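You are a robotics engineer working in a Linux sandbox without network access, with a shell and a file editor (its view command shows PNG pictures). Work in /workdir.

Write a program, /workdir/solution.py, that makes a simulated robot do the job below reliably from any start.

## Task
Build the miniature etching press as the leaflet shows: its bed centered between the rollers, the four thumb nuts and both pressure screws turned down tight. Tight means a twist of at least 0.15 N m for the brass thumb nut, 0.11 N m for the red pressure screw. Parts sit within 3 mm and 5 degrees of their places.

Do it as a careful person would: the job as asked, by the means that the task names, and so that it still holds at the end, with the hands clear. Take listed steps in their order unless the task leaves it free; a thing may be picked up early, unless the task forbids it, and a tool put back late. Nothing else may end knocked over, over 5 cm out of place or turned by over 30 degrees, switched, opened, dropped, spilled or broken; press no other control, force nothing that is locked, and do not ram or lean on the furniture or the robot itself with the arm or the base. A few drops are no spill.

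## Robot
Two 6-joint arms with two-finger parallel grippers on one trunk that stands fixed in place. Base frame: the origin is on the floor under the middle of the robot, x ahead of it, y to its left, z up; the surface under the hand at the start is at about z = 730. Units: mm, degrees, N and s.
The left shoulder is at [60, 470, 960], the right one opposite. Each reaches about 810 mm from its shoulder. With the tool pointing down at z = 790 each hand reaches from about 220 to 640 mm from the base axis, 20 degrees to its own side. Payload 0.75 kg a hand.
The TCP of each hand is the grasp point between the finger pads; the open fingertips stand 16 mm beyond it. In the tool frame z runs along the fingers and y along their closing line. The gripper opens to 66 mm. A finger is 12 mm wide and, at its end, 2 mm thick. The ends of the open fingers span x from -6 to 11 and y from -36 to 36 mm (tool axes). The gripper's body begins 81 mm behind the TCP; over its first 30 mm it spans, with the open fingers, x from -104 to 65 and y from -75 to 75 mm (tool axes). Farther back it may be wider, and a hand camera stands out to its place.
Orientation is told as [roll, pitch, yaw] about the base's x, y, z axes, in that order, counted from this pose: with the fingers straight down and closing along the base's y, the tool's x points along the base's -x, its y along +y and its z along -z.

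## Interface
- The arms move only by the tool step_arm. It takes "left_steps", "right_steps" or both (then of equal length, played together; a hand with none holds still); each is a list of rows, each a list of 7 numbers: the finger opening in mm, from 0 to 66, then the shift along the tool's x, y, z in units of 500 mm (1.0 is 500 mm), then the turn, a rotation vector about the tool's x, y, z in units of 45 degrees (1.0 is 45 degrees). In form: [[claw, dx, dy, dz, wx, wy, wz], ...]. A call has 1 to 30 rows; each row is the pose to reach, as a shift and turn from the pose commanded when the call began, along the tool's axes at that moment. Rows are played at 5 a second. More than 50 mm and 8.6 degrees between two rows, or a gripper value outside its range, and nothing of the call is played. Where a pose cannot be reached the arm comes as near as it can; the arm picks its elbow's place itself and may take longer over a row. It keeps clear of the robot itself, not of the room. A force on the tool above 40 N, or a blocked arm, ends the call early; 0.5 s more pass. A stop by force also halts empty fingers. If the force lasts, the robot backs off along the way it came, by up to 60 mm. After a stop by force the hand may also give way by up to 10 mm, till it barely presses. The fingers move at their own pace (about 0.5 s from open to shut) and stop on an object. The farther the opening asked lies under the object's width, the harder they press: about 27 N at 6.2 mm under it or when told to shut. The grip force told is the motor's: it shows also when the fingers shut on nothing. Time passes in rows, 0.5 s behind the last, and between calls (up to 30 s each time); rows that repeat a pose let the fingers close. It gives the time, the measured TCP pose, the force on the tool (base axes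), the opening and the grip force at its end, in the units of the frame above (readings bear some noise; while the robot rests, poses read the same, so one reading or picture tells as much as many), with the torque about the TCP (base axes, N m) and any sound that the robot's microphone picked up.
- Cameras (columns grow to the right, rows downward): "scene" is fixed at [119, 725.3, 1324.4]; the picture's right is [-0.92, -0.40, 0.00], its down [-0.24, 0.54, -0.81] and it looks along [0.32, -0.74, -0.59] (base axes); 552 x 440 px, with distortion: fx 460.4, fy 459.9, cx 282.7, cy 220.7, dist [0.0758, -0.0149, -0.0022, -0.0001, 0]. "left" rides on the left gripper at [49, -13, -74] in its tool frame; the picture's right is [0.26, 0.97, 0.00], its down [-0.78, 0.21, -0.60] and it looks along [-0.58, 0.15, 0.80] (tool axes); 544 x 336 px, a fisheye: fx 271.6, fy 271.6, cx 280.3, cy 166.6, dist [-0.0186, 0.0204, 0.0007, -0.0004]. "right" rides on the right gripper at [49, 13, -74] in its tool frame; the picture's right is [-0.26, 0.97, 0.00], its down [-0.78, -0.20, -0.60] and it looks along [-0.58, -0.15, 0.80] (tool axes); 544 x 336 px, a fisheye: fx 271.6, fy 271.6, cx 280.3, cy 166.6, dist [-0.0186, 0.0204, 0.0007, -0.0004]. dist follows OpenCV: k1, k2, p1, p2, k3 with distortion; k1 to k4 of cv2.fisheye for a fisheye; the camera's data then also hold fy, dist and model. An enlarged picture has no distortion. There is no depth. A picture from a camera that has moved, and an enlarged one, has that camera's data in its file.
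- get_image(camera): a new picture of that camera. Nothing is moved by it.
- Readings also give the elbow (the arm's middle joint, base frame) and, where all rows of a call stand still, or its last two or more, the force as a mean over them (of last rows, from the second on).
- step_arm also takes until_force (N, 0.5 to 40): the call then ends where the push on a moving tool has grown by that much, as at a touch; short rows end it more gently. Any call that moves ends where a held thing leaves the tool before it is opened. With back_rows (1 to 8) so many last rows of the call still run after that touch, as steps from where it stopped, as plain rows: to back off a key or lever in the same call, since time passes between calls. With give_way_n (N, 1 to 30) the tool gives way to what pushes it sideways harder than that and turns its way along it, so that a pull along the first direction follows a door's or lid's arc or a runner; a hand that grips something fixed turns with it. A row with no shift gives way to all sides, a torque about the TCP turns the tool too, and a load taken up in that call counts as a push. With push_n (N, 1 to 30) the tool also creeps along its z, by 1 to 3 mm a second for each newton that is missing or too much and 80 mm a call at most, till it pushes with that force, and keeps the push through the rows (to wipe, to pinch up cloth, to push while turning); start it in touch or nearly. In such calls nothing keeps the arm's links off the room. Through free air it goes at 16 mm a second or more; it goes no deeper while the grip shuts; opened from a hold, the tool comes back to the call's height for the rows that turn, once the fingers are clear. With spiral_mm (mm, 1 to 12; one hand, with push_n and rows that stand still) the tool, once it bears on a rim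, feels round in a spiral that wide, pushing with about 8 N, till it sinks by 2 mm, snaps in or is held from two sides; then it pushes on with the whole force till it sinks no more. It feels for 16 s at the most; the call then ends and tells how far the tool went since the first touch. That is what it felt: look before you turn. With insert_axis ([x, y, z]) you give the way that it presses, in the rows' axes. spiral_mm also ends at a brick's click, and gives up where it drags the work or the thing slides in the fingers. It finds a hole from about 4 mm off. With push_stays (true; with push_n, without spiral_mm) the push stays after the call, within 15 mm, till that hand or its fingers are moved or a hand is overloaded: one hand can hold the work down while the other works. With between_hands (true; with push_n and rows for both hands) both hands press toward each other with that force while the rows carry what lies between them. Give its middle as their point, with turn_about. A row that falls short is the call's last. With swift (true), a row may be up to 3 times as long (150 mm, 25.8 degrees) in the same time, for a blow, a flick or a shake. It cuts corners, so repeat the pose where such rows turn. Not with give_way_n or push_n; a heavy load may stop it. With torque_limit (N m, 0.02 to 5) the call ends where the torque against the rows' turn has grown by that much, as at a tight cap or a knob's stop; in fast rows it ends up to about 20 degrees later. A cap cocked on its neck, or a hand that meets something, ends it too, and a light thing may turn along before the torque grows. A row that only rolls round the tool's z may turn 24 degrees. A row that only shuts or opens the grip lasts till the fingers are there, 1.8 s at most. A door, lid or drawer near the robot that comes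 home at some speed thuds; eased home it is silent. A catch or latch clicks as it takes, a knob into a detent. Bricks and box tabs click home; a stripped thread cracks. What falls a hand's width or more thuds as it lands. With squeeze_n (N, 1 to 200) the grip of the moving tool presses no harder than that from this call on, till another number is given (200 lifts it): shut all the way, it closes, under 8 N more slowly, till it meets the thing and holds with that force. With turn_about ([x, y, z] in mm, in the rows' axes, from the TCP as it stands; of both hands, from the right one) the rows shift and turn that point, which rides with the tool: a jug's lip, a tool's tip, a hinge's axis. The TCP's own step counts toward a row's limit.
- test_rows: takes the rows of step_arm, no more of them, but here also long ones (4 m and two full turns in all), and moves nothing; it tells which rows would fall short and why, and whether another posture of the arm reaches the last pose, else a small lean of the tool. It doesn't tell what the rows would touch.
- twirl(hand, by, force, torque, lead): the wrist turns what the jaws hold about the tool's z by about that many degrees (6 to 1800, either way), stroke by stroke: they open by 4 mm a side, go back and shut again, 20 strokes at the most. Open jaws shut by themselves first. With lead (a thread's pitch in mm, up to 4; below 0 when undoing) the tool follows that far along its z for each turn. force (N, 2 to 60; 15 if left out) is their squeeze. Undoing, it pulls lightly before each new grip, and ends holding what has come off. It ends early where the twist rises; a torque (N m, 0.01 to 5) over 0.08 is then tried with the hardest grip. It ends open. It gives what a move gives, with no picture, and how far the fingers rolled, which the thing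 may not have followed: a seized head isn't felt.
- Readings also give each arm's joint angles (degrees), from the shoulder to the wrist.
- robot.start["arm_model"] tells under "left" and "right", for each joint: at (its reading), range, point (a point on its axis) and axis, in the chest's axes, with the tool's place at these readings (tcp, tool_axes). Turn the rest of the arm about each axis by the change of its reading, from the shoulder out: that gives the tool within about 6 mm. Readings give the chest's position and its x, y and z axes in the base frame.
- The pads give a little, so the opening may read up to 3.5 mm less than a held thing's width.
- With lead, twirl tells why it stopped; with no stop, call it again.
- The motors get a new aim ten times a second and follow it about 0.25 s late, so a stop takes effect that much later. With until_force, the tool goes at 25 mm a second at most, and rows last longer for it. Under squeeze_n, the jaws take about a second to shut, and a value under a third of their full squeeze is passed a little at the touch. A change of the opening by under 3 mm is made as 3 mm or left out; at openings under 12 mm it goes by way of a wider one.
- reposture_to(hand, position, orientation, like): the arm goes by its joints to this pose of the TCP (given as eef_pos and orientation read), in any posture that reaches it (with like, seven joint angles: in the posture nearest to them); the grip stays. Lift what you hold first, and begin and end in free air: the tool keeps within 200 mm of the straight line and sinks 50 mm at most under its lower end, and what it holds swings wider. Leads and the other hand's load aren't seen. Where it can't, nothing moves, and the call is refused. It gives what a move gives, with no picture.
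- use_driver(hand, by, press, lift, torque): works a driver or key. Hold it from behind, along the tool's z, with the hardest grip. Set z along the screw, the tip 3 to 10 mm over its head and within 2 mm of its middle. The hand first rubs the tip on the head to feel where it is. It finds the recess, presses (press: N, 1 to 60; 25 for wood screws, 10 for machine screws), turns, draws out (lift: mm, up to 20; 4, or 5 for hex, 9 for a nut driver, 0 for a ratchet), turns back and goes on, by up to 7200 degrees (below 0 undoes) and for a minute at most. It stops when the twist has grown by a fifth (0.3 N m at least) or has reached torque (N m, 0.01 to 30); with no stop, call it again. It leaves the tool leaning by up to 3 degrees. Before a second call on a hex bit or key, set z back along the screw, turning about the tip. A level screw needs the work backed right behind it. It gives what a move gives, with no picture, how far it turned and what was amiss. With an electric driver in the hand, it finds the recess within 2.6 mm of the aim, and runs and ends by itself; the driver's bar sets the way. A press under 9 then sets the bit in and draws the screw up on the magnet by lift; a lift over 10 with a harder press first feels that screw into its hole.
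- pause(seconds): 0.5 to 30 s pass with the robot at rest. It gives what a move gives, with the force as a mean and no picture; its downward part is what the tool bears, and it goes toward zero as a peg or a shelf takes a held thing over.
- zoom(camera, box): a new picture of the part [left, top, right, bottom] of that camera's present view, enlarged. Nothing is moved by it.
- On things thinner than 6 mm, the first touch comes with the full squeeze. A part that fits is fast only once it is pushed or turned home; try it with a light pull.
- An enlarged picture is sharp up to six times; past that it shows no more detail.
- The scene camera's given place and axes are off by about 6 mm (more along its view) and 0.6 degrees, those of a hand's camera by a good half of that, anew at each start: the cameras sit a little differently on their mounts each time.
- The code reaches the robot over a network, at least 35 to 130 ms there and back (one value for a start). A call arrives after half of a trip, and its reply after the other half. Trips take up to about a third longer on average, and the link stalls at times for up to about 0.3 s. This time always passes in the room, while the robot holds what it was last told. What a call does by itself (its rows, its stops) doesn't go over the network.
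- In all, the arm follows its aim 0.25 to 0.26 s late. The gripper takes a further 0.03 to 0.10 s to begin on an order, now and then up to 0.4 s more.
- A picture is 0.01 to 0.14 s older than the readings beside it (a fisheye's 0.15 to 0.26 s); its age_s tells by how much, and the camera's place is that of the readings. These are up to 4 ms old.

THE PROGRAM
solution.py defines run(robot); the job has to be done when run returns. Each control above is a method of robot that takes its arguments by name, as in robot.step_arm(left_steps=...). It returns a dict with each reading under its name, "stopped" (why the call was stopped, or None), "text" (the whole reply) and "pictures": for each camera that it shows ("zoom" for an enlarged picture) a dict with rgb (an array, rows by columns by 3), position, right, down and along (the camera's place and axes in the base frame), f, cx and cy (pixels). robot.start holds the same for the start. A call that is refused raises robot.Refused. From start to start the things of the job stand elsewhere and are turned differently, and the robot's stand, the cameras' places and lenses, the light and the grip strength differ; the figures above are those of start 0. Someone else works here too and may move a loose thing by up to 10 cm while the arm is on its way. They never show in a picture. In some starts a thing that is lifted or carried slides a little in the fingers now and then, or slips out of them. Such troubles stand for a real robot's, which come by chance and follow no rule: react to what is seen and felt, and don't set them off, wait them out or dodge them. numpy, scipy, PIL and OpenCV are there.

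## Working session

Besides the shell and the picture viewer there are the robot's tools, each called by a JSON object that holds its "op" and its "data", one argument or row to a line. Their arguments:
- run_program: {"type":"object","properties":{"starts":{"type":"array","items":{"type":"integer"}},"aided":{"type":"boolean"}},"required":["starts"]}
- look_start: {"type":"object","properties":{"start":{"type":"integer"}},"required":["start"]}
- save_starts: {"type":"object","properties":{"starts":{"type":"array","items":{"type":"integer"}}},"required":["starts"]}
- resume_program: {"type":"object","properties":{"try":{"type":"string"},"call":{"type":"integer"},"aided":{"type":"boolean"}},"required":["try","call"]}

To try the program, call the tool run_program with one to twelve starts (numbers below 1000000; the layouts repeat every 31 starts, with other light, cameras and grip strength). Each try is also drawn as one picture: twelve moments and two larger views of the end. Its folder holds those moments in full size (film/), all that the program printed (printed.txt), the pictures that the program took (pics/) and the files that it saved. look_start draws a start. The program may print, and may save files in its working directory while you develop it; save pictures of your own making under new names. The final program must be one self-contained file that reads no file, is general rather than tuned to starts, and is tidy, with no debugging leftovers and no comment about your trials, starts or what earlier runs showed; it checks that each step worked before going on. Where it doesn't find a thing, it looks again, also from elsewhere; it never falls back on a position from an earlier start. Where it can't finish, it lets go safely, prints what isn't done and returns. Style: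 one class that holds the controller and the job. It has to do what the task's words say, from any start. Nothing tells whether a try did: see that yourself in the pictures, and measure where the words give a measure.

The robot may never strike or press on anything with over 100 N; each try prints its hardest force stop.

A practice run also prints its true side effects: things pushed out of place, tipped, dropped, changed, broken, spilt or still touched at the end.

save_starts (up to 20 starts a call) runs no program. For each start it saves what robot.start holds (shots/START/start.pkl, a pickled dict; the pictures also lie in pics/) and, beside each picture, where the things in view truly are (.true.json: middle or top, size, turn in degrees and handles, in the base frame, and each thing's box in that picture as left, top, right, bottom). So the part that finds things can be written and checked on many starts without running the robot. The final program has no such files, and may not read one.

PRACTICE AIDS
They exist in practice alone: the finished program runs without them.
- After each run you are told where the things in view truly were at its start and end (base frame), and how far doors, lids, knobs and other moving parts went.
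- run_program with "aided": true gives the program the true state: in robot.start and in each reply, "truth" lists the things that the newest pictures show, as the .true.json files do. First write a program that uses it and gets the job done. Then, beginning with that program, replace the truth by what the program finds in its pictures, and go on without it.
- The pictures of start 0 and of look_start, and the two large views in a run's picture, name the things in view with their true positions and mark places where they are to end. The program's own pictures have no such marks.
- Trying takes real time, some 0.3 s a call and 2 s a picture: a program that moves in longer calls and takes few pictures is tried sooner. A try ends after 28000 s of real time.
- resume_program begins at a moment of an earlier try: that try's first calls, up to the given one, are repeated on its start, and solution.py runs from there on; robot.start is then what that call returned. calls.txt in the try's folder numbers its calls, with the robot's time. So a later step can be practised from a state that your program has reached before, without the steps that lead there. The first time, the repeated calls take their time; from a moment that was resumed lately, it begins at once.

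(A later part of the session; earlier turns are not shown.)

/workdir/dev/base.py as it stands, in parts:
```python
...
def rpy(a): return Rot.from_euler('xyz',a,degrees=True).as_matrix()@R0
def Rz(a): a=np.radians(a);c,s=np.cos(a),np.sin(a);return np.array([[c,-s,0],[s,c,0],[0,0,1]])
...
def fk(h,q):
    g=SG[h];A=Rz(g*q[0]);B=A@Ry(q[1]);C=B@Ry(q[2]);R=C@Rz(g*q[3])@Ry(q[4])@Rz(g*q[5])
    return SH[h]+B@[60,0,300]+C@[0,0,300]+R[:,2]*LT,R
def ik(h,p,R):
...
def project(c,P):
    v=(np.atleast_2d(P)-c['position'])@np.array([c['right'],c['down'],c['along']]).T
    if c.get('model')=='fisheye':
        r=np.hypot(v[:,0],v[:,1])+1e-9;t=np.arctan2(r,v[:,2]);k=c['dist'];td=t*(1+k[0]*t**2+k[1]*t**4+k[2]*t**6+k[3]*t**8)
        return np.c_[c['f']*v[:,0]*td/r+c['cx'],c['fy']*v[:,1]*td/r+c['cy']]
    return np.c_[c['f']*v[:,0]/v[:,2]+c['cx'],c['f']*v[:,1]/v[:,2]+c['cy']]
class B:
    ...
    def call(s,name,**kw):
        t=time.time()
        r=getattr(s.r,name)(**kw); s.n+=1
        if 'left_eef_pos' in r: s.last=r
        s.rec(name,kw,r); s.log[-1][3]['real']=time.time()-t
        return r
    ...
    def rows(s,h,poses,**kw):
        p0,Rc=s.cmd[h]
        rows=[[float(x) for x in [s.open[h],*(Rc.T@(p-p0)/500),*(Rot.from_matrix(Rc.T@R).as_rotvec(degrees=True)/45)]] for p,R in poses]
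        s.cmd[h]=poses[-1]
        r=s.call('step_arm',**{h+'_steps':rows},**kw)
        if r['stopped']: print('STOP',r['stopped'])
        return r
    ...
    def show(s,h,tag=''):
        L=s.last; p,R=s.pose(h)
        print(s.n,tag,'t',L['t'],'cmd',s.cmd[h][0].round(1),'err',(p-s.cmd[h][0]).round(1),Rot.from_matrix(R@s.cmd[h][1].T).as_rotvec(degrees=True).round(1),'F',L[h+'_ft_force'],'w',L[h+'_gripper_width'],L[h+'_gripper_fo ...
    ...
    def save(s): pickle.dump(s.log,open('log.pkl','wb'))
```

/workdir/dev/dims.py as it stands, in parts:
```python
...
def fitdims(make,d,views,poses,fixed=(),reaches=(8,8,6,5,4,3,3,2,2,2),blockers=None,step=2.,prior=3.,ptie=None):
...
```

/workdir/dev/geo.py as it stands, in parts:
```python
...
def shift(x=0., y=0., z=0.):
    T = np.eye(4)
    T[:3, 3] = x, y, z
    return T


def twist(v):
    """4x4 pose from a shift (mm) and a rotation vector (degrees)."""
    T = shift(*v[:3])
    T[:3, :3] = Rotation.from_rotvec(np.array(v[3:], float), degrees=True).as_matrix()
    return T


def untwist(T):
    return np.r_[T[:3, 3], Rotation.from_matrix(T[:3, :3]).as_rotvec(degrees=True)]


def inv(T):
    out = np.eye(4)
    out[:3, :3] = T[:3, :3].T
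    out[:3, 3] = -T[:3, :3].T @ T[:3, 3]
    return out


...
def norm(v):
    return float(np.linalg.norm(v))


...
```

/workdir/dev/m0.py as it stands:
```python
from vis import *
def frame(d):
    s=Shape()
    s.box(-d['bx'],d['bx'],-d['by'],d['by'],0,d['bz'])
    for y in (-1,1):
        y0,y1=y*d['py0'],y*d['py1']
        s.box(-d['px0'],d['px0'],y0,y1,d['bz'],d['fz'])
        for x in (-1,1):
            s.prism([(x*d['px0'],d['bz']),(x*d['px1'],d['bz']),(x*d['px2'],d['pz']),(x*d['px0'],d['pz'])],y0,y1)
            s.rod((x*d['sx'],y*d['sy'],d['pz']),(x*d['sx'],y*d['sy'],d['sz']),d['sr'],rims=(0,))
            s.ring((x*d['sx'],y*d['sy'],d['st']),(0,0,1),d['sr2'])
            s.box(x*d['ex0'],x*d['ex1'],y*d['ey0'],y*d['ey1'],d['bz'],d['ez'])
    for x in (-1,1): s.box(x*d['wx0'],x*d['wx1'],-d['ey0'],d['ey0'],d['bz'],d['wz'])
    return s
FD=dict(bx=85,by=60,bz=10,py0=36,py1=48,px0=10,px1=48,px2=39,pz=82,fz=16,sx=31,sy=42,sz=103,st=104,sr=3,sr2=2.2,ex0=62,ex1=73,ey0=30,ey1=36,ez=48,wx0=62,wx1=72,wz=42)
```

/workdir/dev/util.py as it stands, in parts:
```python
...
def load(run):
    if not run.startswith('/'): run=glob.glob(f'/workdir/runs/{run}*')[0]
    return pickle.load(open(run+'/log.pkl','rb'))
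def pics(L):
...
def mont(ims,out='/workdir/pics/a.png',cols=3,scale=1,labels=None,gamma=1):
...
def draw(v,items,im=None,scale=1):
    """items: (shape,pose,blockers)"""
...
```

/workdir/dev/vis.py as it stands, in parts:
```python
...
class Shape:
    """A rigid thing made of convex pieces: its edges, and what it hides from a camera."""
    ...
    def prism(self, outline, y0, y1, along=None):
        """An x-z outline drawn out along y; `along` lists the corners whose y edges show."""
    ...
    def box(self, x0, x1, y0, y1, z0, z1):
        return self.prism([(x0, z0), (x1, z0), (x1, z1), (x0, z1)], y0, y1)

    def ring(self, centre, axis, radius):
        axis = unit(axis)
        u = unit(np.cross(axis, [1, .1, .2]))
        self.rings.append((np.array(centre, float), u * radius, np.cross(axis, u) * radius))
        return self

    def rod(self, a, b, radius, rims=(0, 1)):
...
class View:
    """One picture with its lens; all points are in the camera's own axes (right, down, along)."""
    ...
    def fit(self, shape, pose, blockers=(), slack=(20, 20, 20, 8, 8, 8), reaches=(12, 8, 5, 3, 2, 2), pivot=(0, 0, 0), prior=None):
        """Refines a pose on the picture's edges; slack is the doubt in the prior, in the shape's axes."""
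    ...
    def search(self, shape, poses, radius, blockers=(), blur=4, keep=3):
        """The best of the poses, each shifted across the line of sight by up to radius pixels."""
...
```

View /workdir/pics/a.png

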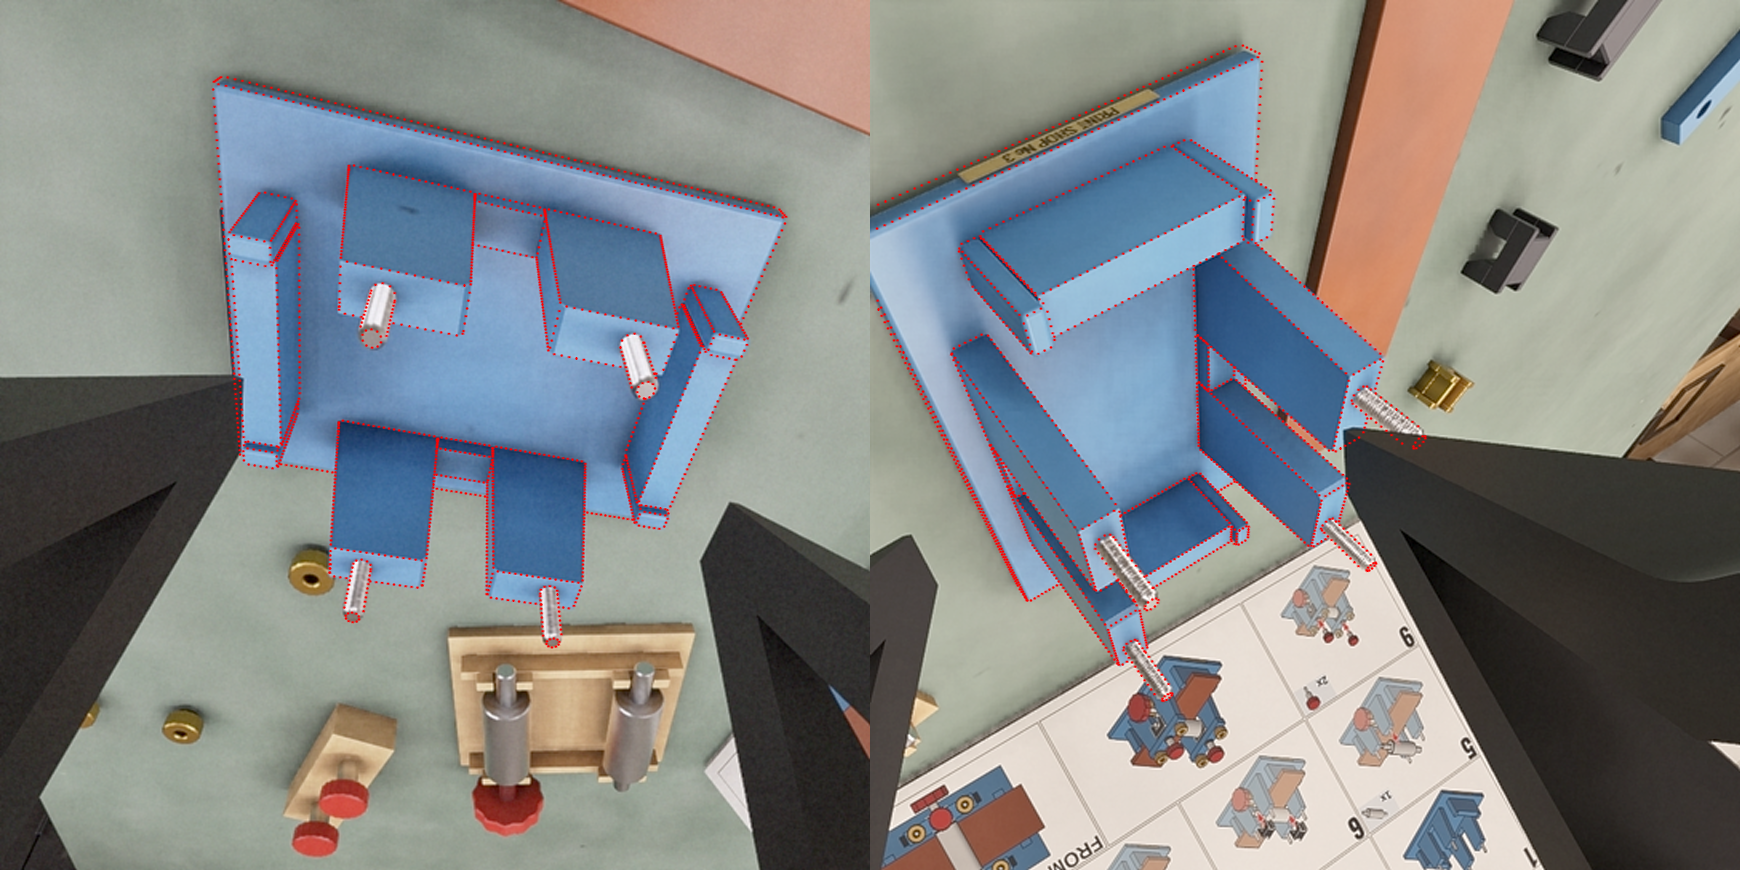

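```bash
cd /workdir/dev && cat >> m0.py <<'E'
def bearing(d,up):
    s=Shape();H=d['H']
    Z=(lambda z:z) if up else (lambda z:H-z)
    for y0,y1,X,top in ((-d['y1'],-d['y0'],d['X'],H),(d['y0'],d['y1'],d['X'],H),(-d['y0'],d['y0'],d['cx'],d['ct'])):
        s.prism([(-X,Z(0)),(X,Z(0)),(X,Z(d['b'])),(-X,Z(d['b']))],y0,y1)
        for x in (-1,1):
            s.prism([(x*d['u'],Z(d['b'])),(x*X,Z(d['b'])),(x*X,Z(top)),(x*d['u2'],Z(top)),(x*d['u'],Z(d['ch']))],y0,y1)
    return s
LB=dict(H=18,y0=6.5,y1=9.5,X=14,cx=10,ct=17.9,b=6,u=5.5,u2=7.5,ch=14)
UB=dict(H=22,y0=6.5,y1=9.5,X=14,cx=10,ct=21.9,b=10,u=5.5,u2=7.5,ch=18)
def bridge(d):
    s=Shape().box(-d['X'],d['X'],-d['Y'],d['Y'],0,d['H'])
    for x in (-1,1): s.ring((x*d['hx'],0,d['H']),(0,0,1),d['hr'])
    return s.rod((0,0,d['H']),(0,0,d['H2']),d['br']).ring((0,0,d['H2']),(0,0,1),d['cr']).ring((0,0,d['H2']),(0,0,1),d['cr2'])
BR=dict(X=42,Y=8,H=10,hx=30,hr=3.8,H2=13,br=7,cr=3,cr2=4)
def nut(d):
    s=Shape().rod((0,0,0),(0,0,d['z0']),d['r0'],rims=(0,)).rod((0,0,d['z0']),(0,0,d['z1']),d['r'])
    return s.ring((0,0,d['H']),(0,0,1),d['rt']).ring((0,0,d['H']),(0,0,1),d['rh']).ring((0,0,d['z1']),(0,0,1),d['rh2'])
NU=dict(z0=4,r0=7,r=9.7,z1=13.2,H=14,rt=8.7,rh=3.9,rh2=3.1)
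def screw(d):
    s=Shape().rod((0,0,d['z0']),(0,0,d['z1']),d['r0'],rims=(0,)).rod((0,0,d['z1']),(0,0,d['z2']),d['r'])
    return s.ring((0,0,44),(0,0,1),d['rt'])
SC=dict(z0=16,z1=34,z2=43.3,r0=6,r=12.7,rt=12)
def roller(d,wheel):
    s=Shape().rod((0,-d['L'],0),(0,d['L'],0),d['R']).rod((0,d['L'],0),(0,d['e1'],0),d['r'],rims=(1,)).rod((0,-d['L'],0),(0,-d['e0'],0),d['r'],rims=(1,))
    if wheel: s.rod((0,-d['e0'],0),(0,-d['w'],0),d['wr'])
    return s
RW=dict(L=31,R=13,r=5,e1=54,e0=62,w=74,wr=21.5)
RP=dict(L=31,R=13,r=5,e1=54,e0=54)
E
cat > f1.py <<'E'
from util import *
from m0 import *
from dims import *
P=pics(load('005'))
def go(make,d,items,fixed,step=.7,rad=170,show=(0,)):
    S=make(d);V=[];Ts=[]
    for k,W in items:
        v=View(P[k]);T=inv(v.told)@W
        c=v.search(S,[T@rot('z',a) for a in (-4,0,4)],rad,blur=10)
        f=max([v.fit(S,t,pivot=(0,0,10),slack=(10,10,10,4,4,4),reaches=(16,12,10,8,5,3,2,2)) for t in c],key=lambda f:f.score)
        V.append(v);Ts.append(f.pose)
    d,Ts=fitdims(make,d,V,Ts,fixed=fixed,step=step,reaches=(12,12,10,10,8,8,6,5,4,3,3,2,2))
    d,Ts=fitdims(make,d,V,Ts,fixed=fixed,step=step,reaches=(6,5,4,3,3,2,2))
    S=make(d)
    return [draw(V[i],[(S,Ts[i],())]) for i in show]
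W=lambda x,y,a,z=730:shift(x,y,z)@rot('z',a+90)
ims=[]
ims+=go(lambda d:bearing(d,1),LB,[(k,W(623,229,142)) for k in (44,47,51,54)]+[(k,W(387,-50,-52)) for k in (87,90,94,97)],('y1',),show=(1,2))
ims+=go(lambda d:bearing(d,0),UB,[(k,W(461,235,49)) for k in (31,34,38,41)],('y1',),show=(1,2))
ims+=go(bridge,BR,[(k,W(509,373,41)) for k in (57,60,64,67)],('X',),show=(3,))
ims+=go(nut,NU,[(k,W(347,-114,0)) for k in (100,103,107,110)],('H','r'),show=(3,))
ims+=go(screw,SC,[(k,W(482,-220,0,736)) for k in (113,116,120,123)],('r',),show=(3,))
ims+=go(lambda d:roller(d,1),RW,[(k,W(565,-172,-78,755)) for k in (126,129,133,136)],('R',),show=(0,),step=1.5)
ims+=go(lambda d:roller(d,0),RP,[(k,W(631,-158,-78,755)) for k in (126,129,133,136)],('R',),show=(3,),step=1.5,rad=80)
mont(ims)
E
python3 f1.py
```

```text
H=17.82 y0=6.56 X=13.92 cx=10.00 ct=17.70 b=6.57 u=5.40 u2=7.62 ch=13.82
scores [0.86 0.83 0.84 0.84 0.78 0.84 0.81 0.74]
H=17.70 y0=6.55 X=13.91 cx=10.02 ct=17.55 b=6.55 u=5.41 u2=7.61 ch=13.71
scores [0.86 0.83 0.84 0.85 0.79 0.84 0.81 0.75]
H=21.77 y0=6.50 X=13.81 cx=9.90 ct=21.64 b=9.40 u=5.56 u2=8.65 ch=16.02(?0.2)
scores [0.85 0.81 0.85 0.77]
H=21.67 y0=6.50 X=13.82 cx=9.91 ct=21.55 b=9.22 u=5.56 u2=8.65 ch=15.95(?0.2)
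scores [0.85 0.8  0.85 0.78]
Y=7.94 H=9.79 hx=30.09 hr=3.42 H2=13.10 br=6.82 cr=2.78 cr2=4.04
scores [0.9  0.91 0.96 0.91]
Y=7.93 H=9.82 hx=30.10 hr=3.42 H2=13.13 br=6.81 cr=2.72 cr2=4.04
scores [0.9  0.92 0.96 0.92]
z0=4.93 r0=5.16 z1=13.19 rt=8.94 rh=4.00 rh2=3.20
scores [0.84 0.83 0.81 0.82]
z0=4.99 r0=5.02 z1=13.18 rt=8.93 rh=3.99 rh2=3.19
scores [0.84 0.84 0.81 0.82]
z0=16.34 z1=33.92 z2=42.95 r0=5.96 rt=11.84
scores [0.65 0.66 0.59 0.71]
z0=16.20 z1=33.85 z2=42.90 r0=5.97 rt=11.85
scores [0.66 0.67 0.59 0.71]
L=30.96 r=4.94 e1=53.64 e0=61.97 w=73.83 wr=21.22
scores [0.74 0.8  0.83 0.83]
L=30.95 r=4.94 e1=53.61 e0=61.95 w=73.82 wr=21.22
scores [0.74 0.8  0.83 0.83]
L=30.99 r=4.90 e1=53.93(?0.2) e0=53.32
scores [0.89 0.49 0.92 0.91]
L=31.00 r=4.92 e1=53.97(?0.2) e0=53.32
scores [0.89 0.49 0.92 0.9 ]
```

View /workdir/pics/a.png

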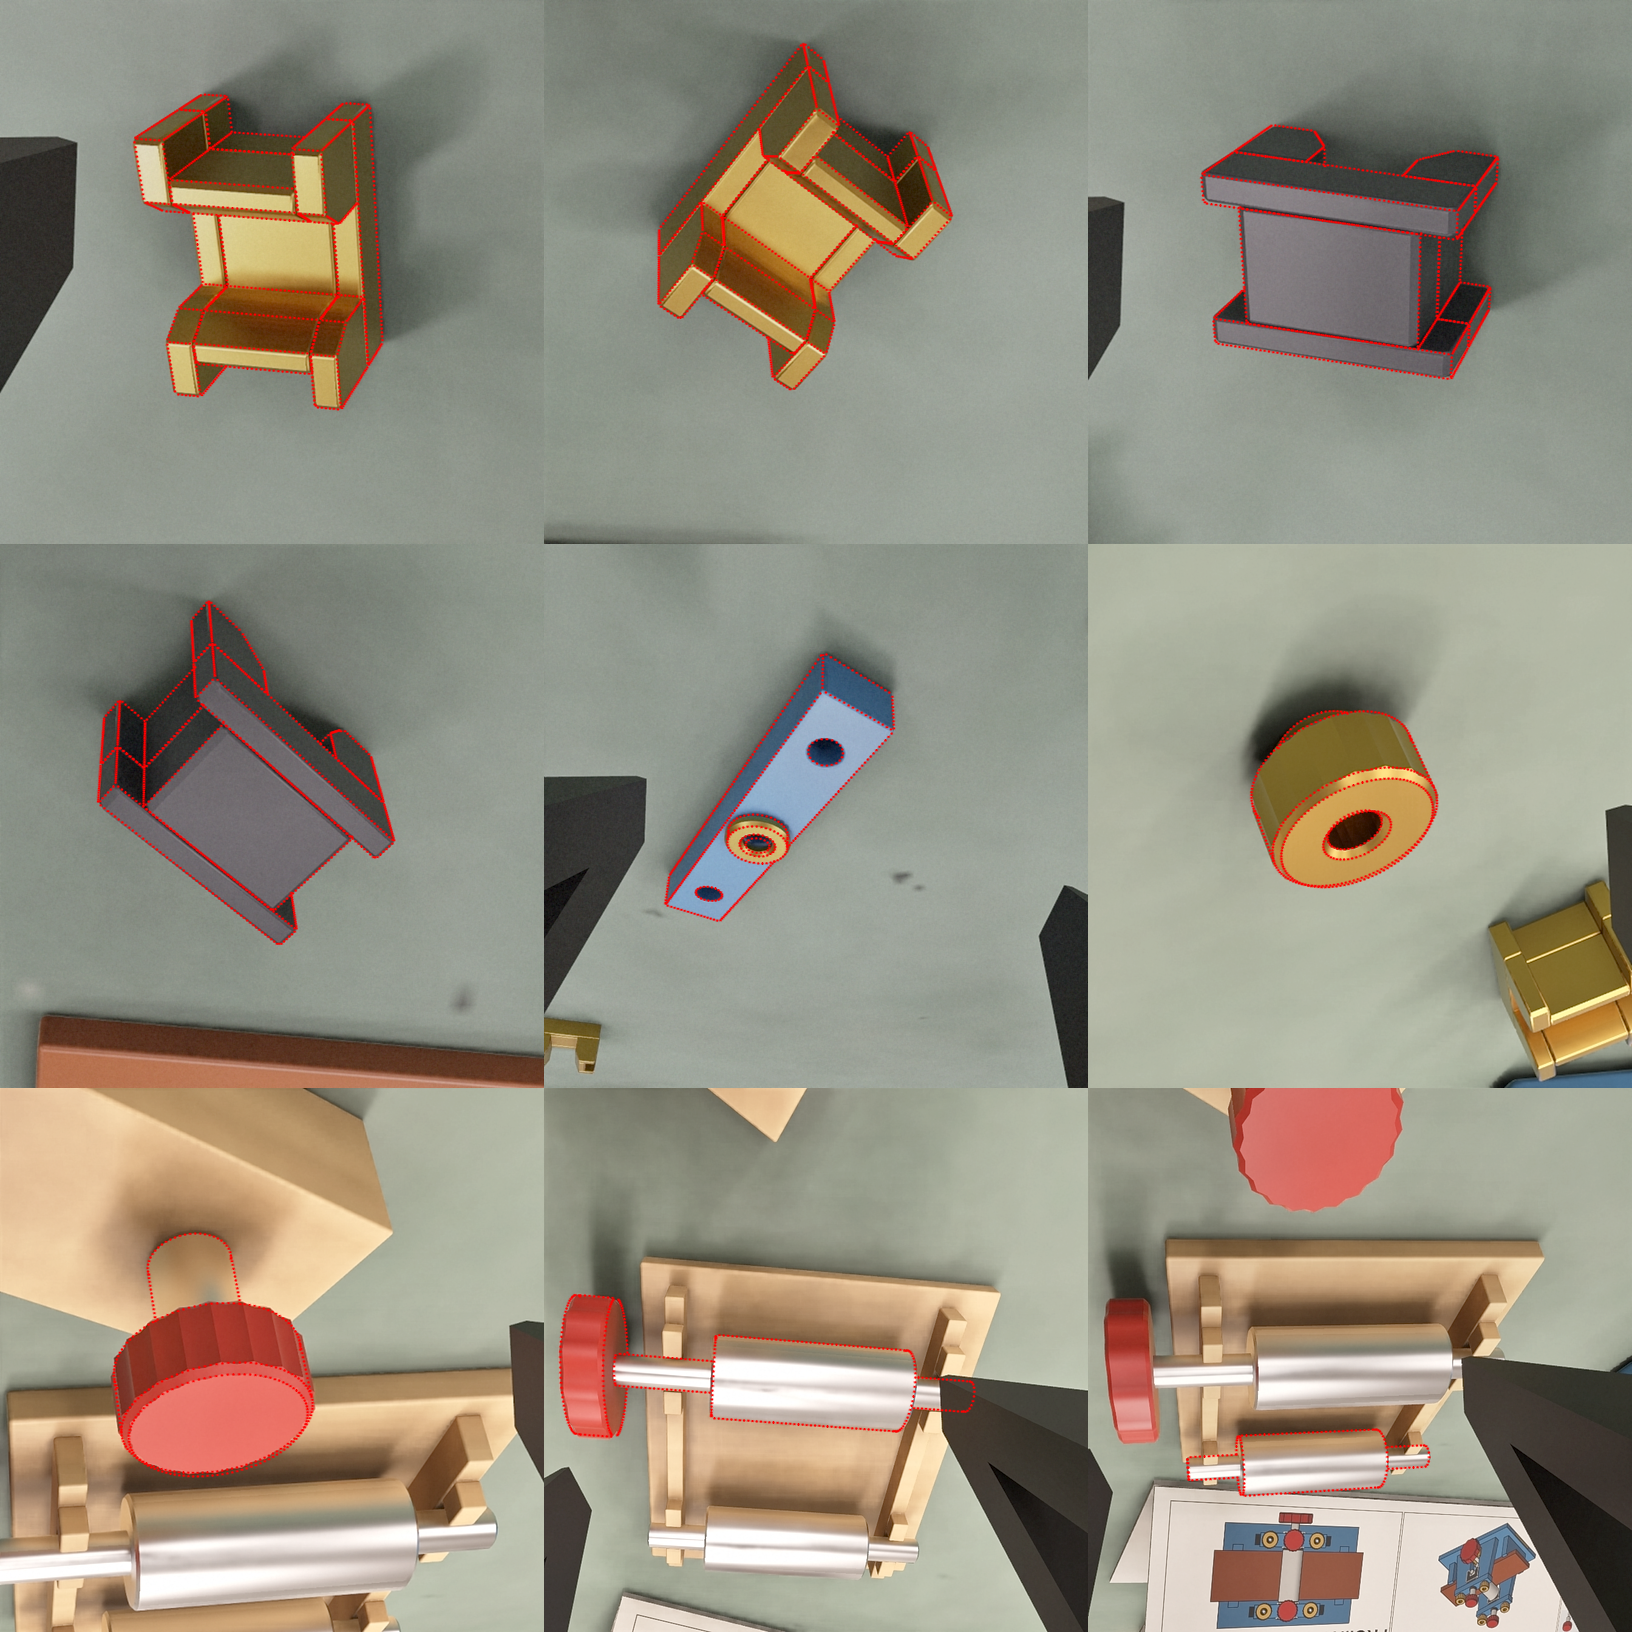

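```bash
cd /workdir
cd dev; cat > k1.py <<'E'
from util import *
from m0 import *
import base
from dims import *
np.set_printoptions(linewidth=200,suppress=True,precision=2)
P=pics(load('005'))
d,Ts=pickle.load(open('/tmp/fr.pkl','rb'))
ks=[4,7,10,13,17,20,23,27,72,75,78,81,84]
S=frame(d);W=shift(515,30,730)
def T4(p,R): T=shift(*p);T[:3,:3]=R;return T
for h in ('left','right'):
    obs=[]
    for k,T in zip(ks,Ts):
        if P[k]['cam']!=h: continue
        v=View(P[k]);vf=View(P[k-1]);ff=vf.fit(S,T,reaches=(4,3,2,2))
        r=P[k]['read'];tool=T4(r[h+'_eef_pos'],base.rpy(r[h+'_orientation']))
        HE=inv(tool)@v.told
        print(k,'HE',untwist(HE),'fish-zoom',untwist(inv(T)@ff.pose),round(ff.score,2),untwist(inv(v.told)@vf.told))
        obs.append((v.told,W@inv(T),HE))
    HE=twist(np.mean([untwist(o[2]) for o in obs],0));print(untwist(HE),HE)
    Q=[base.ik(h,(o[0]@inv(HE))[:3,3],(o[0]@inv(HE))[:3,:3]) for o in obs]
    def res(x):
        return np.concatenate([untwist(inv(o[1])@T4(*base.fk(h,q+x[:6]))@HE@twist(x[6:]))*[1,1,1,3,3,3] for q,o in zip(Q,obs)]+[x[:6]/5,x[6:9]/3,x[9:]/.3])
    s=least_squares(res,np.zeros(12));print(h,s.x);print(s.fun[:-12].reshape(-1,6)/[1,1,1,3,3,3])
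    for q,o in zip(Q,obs):
        t=o[1]@inv(HE@twist(s.x[6:]));print(q.round(0),base.ik(h,t[:3,3],t[:3,:3])-q)
E
python3 k1.py
```

```text
4 HE [ 48.93 -13.26 -73.85 -30.98 -24.    72.43] fish-zoom [-0.2  -0.59 -0.17 -0.13  0.11 -0.19] 0.9 [0. 0. 0. 0. 0. 0.]
7 HE [ 49.11 -13.16 -73.93 -31.1  -24.09  72.38] fish-zoom [-0.35 -0.3  -0.26 -0.04 -0.   -0.14] 0.89 [0. 0. 0. 0. 0. 0.]
10 HE [ 49.04 -13.32 -73.69 -31.21 -24.12  72.42] fish-zoom [-0.41 -0.01 -0.5   0.05 -0.02 -0.1 ] 0.88 [0. 0. 0. 0. 0. 0.]
13 HE [ 48.92 -13.39 -73.81 -31.28 -24.08  72.36] fish-zoom [-0.32  0.66 -0.47  0.22 -0.06 -0.06] 0.84 [ 0.  0.  0.  0. -0.  0.]
17 HE [ 48.69 -13.11 -73.86 -31.14 -23.79  72.45] fish-zoom [ 0.51 -0.74  0.09 -0.19 -0.14 -0.14] 0.86 [-0.16 -0.   -0.07  0.02 -0.05 -0.04]
20 HE [ 48.65 -13.28 -73.83 -31.09 -24.04  72.37] fish-zoom [-0.22 -0.58 -0.41 -0.06  0.1  -0.13] 0.83 [0. 0. 0. 0. 0. 0.]
23 HE [ 48.73 -13.1  -73.52 -31.03 -24.02  72.4 ] fish-zoom [ 0.66 -1.29 -0.45 -0.47 -0.17 -0.15] 0.83 [0. 0. 0. 0. 0. 0.]
27 HE [ 48.72 -13.47 -73.56 -31.22 -24.08  72.36] fish-zoom [-0.33 -0.06 -0.53  0.15  0.08 -0.15] 0.82 [0. 0. 0. 0. 0. 0.]
[ 48.85 -13.26 -73.76 -31.13 -24.03  72.4 ] [[  0.26  -0.78  -0.58  48.85]
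 [  0.97   0.21   0.15 -13.26]
 [  0.    -0.6    0.8  -73.76]
 [  0.     0.     0.     1.  ]]
left [-1.71 -1.51  1.37  4.76 -0.56 -5.37  3.07  1.7   6.   -0.    0.09  0.06]
[[-0.72  0.18 -0.17 -0.04 -0.1  -0.01]
 [-0.18  0.97 -0.32  0.09 -0.07  0.  ]
 [ 0.59  0.75 -0.19 -0.06 -0.06 -0.02]
 [ 0.1   0.02 -0.47  0.02  0.07 -0.02]
 [ 0.06 -0.7   0.53 -0.13 -0.06 -0.05]
 [-0.02 -0.52 -0.19  0.07  0.05  0.06]
 [ 0.14 -0.38  0.37 -0.06  0.07  0.01]
 [-0.32 -0.51 -0.25  0.12 -0.01 -0.05]]
[46. 48. 43. -0. 85. 46.] [-1.74 -1.65  1.7   4.76 -0.65 -5.37]
[43. 48. 43.  0. 84. -2.] [-1.7  -1.76  1.98  4.7  -1.02 -5.34]
[ 41.  49.  41.   1.  83. -49.] [-1.67 -1.74  1.93  4.68 -0.89 -5.33]
[ 40.  41.  60.   2.  62. -96.] [-1.68 -1.47  1.36  4.78 -0.55 -5.41]
[48. 35. 71. -2. 56. 94.] [-1.78 -1.58  1.35  4.97 -0.43 -5.56]
[ 42.  25. 102.   4.  20.  -6.] [-1.74 -1.53  1.31  5.02 -0.57 -5.63]
[ 46.  25. 103.  -2.  20.  48.] [-1.73 -1.59  1.39  5.07 -0.52 -5.71]
[ 40.  25.  98.   7.  24. -56.] [-1.71 -1.52  1.31  4.88 -0.61 -5.51]
72 HE [ 48.44  11.64 -74.47 -25.59 -33.36 100.78] fish-zoom [-0.11 -0.08 -0.48  0.07 -0.03 -0.  ] 0.89 [0. 0. 0. 0. 0. 0.]
75 HE [ 48.56  11.89 -74.21 -25.56 -33.36 100.82] fish-zoom [ 0.1  -0.13 -0.45  0.08  0.03  0.  ] 0.89 [0. 0. 0. 0. 0. 0.]
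78 HE [ 48.45  11.81 -74.6  -25.6  -33.24 100.81] fish-zoom [ 0.37  0.08 -0.39  0.11 -0.06 -0.04] 0.87 [0. 0. 0. 0. 0. 0.]
81 HE [ 48.32  11.92 -74.56 -25.56 -33.26 100.79] fish-zoom [ 0.13 -0.   -0.43  0.03  0.09 -0.01] 0.83 [-0.08 -0.01 -0.06  0.    0.    0.  ]
84 HE [ 48.17  11.95 -74.46 -25.61 -33.39 100.75] fish-zoom [-0.12  0.06 -0.31  0.15  0.04 -0.06] 0.87 [0. 0. 0. 0. 0. 0.]
[ 48.39  11.84 -74.46 -25.58 -33.32 100.79] [[ -0.26  -0.78  -0.58  48.39]
 [  0.97  -0.21  -0.15  11.84]
 [  0.    -0.6    0.8  -74.46]
 [  0.     0.     0.     1.  ]]
right [ 0.92 -2.3   2.86 -0.38 -4.19  0.54  1.16 -7.99  4.47 -0.28 -0.23 -0.18]
[[ 2.83  0.3   0.05 -0.27 -0.15 -0.16]
 [ 0.71  1.28  0.19  0.12 -0.06 -0.05]
 [-1.85  1.06  0.53  0.09  0.26  0.25]
 [-1.14 -1.74 -0.93  0.22  0.31  0.24]
 [-0.68 -0.03 -0.32  0.19 -0.07 -0.05]]
[50. 50. 42. -1. 77. 49.] [ 0.74 -3.17  4.71  0.02 -5.24  0.29]
[47. 50. 43.  0. 76.  2.] [ 0.87 -2.74  3.85 -0.32 -4.88  0.48]
[ 44.  50.  42.   1.  74. -46.] [ 1.09 -3.08  4.5  -0.71 -5.31  0.76]
[46. 32. 91.  3. 25. -1.] [ 1.12 -2.26  2.43 -1.97 -3.91  2.18]
[50. 32. 91. -3. 25. 52.] [ 0.97 -2.26  2.76 -0.85 -4.28  1.02]
```

```bash
cd /workdir
cat > dev/e3.py <<'E'
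def run(robot):
    b=B(robot)
    try:
        b.go('left',[300,380,950],rpy([0,0,0]),joint=True)
        h='right';sc=robot.start['pictures']['scene'];p=np.array([350,-60,860.])
        d=p-sc['position'];d/=np.linalg.norm(d);z=np.array([0,0,-1.]);z-=d*(d@z);z/=np.linalg.norm(z)
        R=np.array([-d,np.cross(z,-d),z]).T
        for a in (0,90,180,-90):
            q=ik(h,p,R@Rz(a));print(q)
            if abs(q[5])>172: continue
            b.go(h,p,R@Rz(a),joint=True,op=30,hold=3);b.show(h)
            for c,k in ((35,46),(110,90)):
                u,v=project({**sc,'model':None},p-z*c)[0]
                b.call('zoom',camera='scene',box=[int(u-k*1.25),int(max(0,v-k)),int(u+k*1.25),int(max(0,v-k)+2*k)])
        for h,p in (('right',[330,-330,860]),('left',[380,330,860])):
            for op in (66,50,35,20):
                b.go(h,p,rpy([0,0,0]),joint=True,op=op,hold=3)
                b.call('zoom',camera=h,box=[140,20,420,300])
            b.call('get_image',camera=h)
        h='left';b.go(h,[370,60,830],rpy([0,0,0]),joint=True,op=66)
        q=ik(h,*b.cmd[h]);print(q)
        for j,st in enumerate([.06,.12,.3,.2,.2,.3]):
            for s in [1]*8+[-1]*16+[1]*12+[-4,4,-4,4,-8,8]:
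                q[j]+=s*st;b.rows(h,[fk(h,q)])
            b.call('pause',seconds=3)
            q[j]-=4*st;b.rows(h,[fk(h,q)])
    finally: b.save()
E
cat dev/base.py dev/e3.py > solution.py
```

```text
(no output)
```

{"op": "run_program", "data": {
  "starts": [0]
}}

```text
start 0: the program ran to its end; ended at 265 s after 294 calls; force stops 0; side effects: none; picture: runs/006_start0/film.png
truly, at the start (base frame, mm): handwheel roller middle [567.0, -182.0, 755.0], turned -78.0 degrees; miniature press bed middle [525.0, 153.0, 734.0], turned -96.0 degrees; plain steel roller middle [631.0, -158.0, 755.0], turned -78.0 degrees; brass lower bearing middle [387.0, -50.0, 739.0], turned -52.0 degrees; black upper bearing middle [461.0, 235.0, 741.0], turned 49.0 degrees; press bridge middle [509.0, 373.0, 736.0], turned 41.0 degrees; brass lower bearing middle [623.0, 229.0, 739.0], turned 142.0 degrees; black upper bearing middle [547.0, 237.0, 741.0], turned -111.0 degrees; press bridge middle [367.0, 377.0, 736.0], turned -75.0 degrees; brass thumb nut middle [458.0, -87.0, 737.0], turned -87.0 degrees; brass thumb nut middle [347.0, -114.0, 737.0], turned -63.0 degrees; red pressure screw middle [482.0, -220.0, 758.0], turned -107.0 degrees; brass thumb nut middle [387.0, -219.0, 737.0], turned -67.0 degrees; brass thumb nut middle [333.0, -214.0, 737.0], turned -107.0 degrees; red pressure screw middle [467.0, -270.0, 758.0], turned -107.0 degrees; screw block middle [475.0, -245.0, 741.0], turned -107.0 degrees
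truly, at the end (base frame, mm): handwheel roller middle [567.0, -182.0, 755.0], turned -78.0 degrees; miniature press bed middle [525.0, 153.0, 734.0], turned -96.0 degrees; plain steel roller middle [631.0, -158.0, 755.0], turned -78.0 degrees; brass lower bearing middle [387.0, -50.0, 739.0], turned -52.0 degrees; black upper bearing middle [461.0, 235.0, 741.0], turned 49.0 degrees; press bridge middle [509.0, 373.0, 736.0], turned 41.0 degrees; brass lower bearing middle [623.0, 229.0, 739.0], turned 142.0 degrees; black upper bearing middle [547.0, 237.0, 741.0], turned -111.0 degrees; press bridge middle [367.0, 377.0, 736.0], turned -75.0 degrees; brass thumb nut middle [458.0, -87.0, 737.0], turned -87.0 degrees; brass thumb nut middle [347.0, -114.0, 737.0], turned -63.0 degrees; brass thumb nut middle [387.0, -219.0, 737.0], turned -67.0 degrees; brass thumb nut middle [333.0, -214.0, 737.0], turned -107.0 degrees; miniature press frame middle [515.0, 30.0, 782.0], turned -90.0 degrees; roller rest middle [597.0, -163.0, 743.0], turned -78.0 degrees; leaflet middle [811.0, -12.0, 863.0], turned -94.0 degrees
[44.78226153 28.32581181 94.31905704 35.62386082 48.18364081 96.32062626]
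2  t 8.9 cmd [350. -60. 860.] err [-1.7  0.9  4.1] [-0.3  0.2  1.2] F [0.5, 0.3, 2.0] w 29.9 0.1 dq [ 0.1 -0.  -0.9 -0.6  1.5  0.1]
[  44.78226153   28.32581181   94.31905704   35.62386082   48.18364081
 -173.67937374]
[ 44.78226153  28.32581181  94.31905704  35.62386082  48.18364081
 -83.67937374]
6  t 18.3 cmd [350. -60. 860.] err [-2.5 -0.5  1.2] [-0.8  0.8  0.3] F [0.8, 0.5, 1.3] w 29.9 0.1 dq [ 0.1  0.2 -0.7 -0.8  1.4  1. ]
[44.78226153 28.32581181 94.31905704 35.62386082 48.18364081  6.32062626]
9  t 23.4 cmd [350. -60. 860.] err [-3.  -1.4  0.8] [-1.   0.5  0.9] F [-4.1, -3.7, 1.0] w 29.9 0.0 dq [ 0.1  0.2 -0.6 -1.   1.6  0.6]
[ 5.29071627e+01  4.01713006e+01  7.35593508e+01 -1.46726284e-15
  6.62693485e+01  5.29071627e+01]
```

```bash
cd /workdir/dev; cat > k2.py <<'E'
from util import *
import base
import numpy as np
np.set_printoptions(linewidth=250,suppress=True,precision=2)
L=load('006');P=pics(L)
Z=[k for k,p in P.items() if isinstance(k,int) and p['cam']=='scene']
print(list(P),[round(P[k]['f']) for k in Z])
mont([P[k]['rgb'] for k in Z[:6:2]+Z[1:6:2]],gamma=.55)
import collections
T=collections.defaultdict(list)
for e in L[1:]: T[e[1]].append(e[3]['real'])
print({k:np.mean(v) for k,v in T.items()})
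h='left'
def qe(d):
    q=np.array(d[h+'_joint angles'])[[0,1,3,4,5,6]];p=np.array(d[h+'_eef_pos'])
    J=np.array([(base.fk(h,q+.01*e)[0]-base.fk(h,q)[0])/.01 for e in np.eye(6)]).T
    return q+np.linalg.solve(J.T@J/.1**2+np.eye(6)/.035**2,J.T@(p-base.fk(h,q)[0])/.1**2)
S=L[-6*44:]
for j in range(6):
    s=S[44*j:44*j+44]
    c=np.array([base.ik(h,*e[4][h]) for e in s]);r=np.array([qe(e[3]) for e in s])
    print(j,'err',(r-c)[:,j]);print('   others',np.ptp(r-c,axis=0))
E
python3 k2.py
```

```text
['scene', 'right', 'left', 3, 4, 7, 8, 10, 11, 13, 15, 17, 19, 20, 22, 24, 26, 28, 29] [2219, 1138, 2219, 1138, 2219, 1138]
{'step_arm': np.float64(0.5668883981073604), 'zoom': np.float64(0.6995437826429095), 'get_image': np.float64(0.6738376617431641), 'pause': np.float64(1.8456160227457683)}
0 err [-0.04 -0.1  -0.16 -0.22 -0.25 -0.2  -0.26 -0.28 -0.22 -0.16 -0.1  -0.04  0.01  0.09  0.14  0.2   0.26  0.3   0.36  0.37  0.4   0.41  0.47  0.47  0.41  0.35  0.29  0.22  0.16  0.12  0.06 -0.   -0.06 -0.12 -0.18 -0.26 -0.01 -0.25  0.02 -0.25  0.26
 -0.25 -0.21  0.03]
   others [0.75 0.36 0.51 0.2  0.63 0.3 ]
1 err [-0.14 -0.28 -0.14 -0.21 -0.23 -0.3  -0.41 -0.09  0.03  0.15  0.26  0.39  0.51  0.62  0.75  0.89  1.    1.12  1.21  1.33  1.42  1.58  1.24  1.27  1.15  1.02  0.9   0.78  0.66  0.52  0.4   0.28  0.17  0.05 -0.07 -0.18  0.29 -0.2   0.3  -0.18  0.76
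 -0.19 -0.18  0.29]
   others [0.05 1.99 0.17 0.3  0.9  0.1 ]
2 err [-0.13 -0.25 -0.13 -0.25 -0.42 -0.34 -0.32 -0.57 -0.31 -0.01  0.31  0.37  0.18  0.27  0.39  0.25  0.03  0.27  0.29  0.09  0.31  0.42  0.45  0.35  0.12 -0.13 -0.23 -0.12 -0.07 -0.35 -0.05 -0.15 -0.24 -0.53 -0.24 -0.56  0.12 -0.54  0.41 -0.39  0.27
 -0.73 -0.74  0.35]
   others [0.06 0.12 1.19 0.31 0.99 0.2 ]
3 err [-0.19  0.   -0.19 -0.1  -0.3  -0.29 -0.2  -0.2  -0.    0.2   0.4  -0.    0.2   0.4   0.6   0.2   0.31  0.51  0.2   0.31  0.51  0.21  0.41 -0.   -0.2  -0.09 -0.19 -0.2   0.   -0.2  -0.2  -0.   -0.2   0.01 -0.1  -0.3   0.41 -0.1   0.2  -0.29  0.31
  0.01  0.1   0.3 ]
   others [0.04 0.04 0.06 0.9  0.7  0.2 ]
4 err [1.05 1.36 1.24 1.04 1.47 1.27 1.26 1.06 1.26 1.56 1.55 1.58 1.57 1.45 1.65 1.58 1.49 1.45 1.64 1.55 1.47 1.46 1.65 1.55 1.25 0.95 1.27 1.15 0.97 1.25 1.15 0.84 1.17 0.97 0.77 1.18 1.56 1.26 1.18 0.86 1.75 1.18 1.27 1.26]
   others [0.06 0.04 0.06 0.39 0.98 0.3 ]
5 err [-0.31 -0.61 -0.61 -0.41 -0.71 -0.61 -0.51 -0.41 -0.11  0.19  0.49  0.29 -0.31 -0.01  0.19  0.49  0.19 -0.31 -0.11  0.09  0.39  0.19  0.49  0.29 -0.01 -0.31 -0.61 -0.61 -0.51 -0.51 -0.81 -0.81 -0.71 -0.61 -0.61 -0.81  0.29 -0.61  0.09 -0.81  0.29
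 -0.41 -0.31 -0.01]
   others [0.06 0.05 0.06 0.39 0.43 1.3 ]
```

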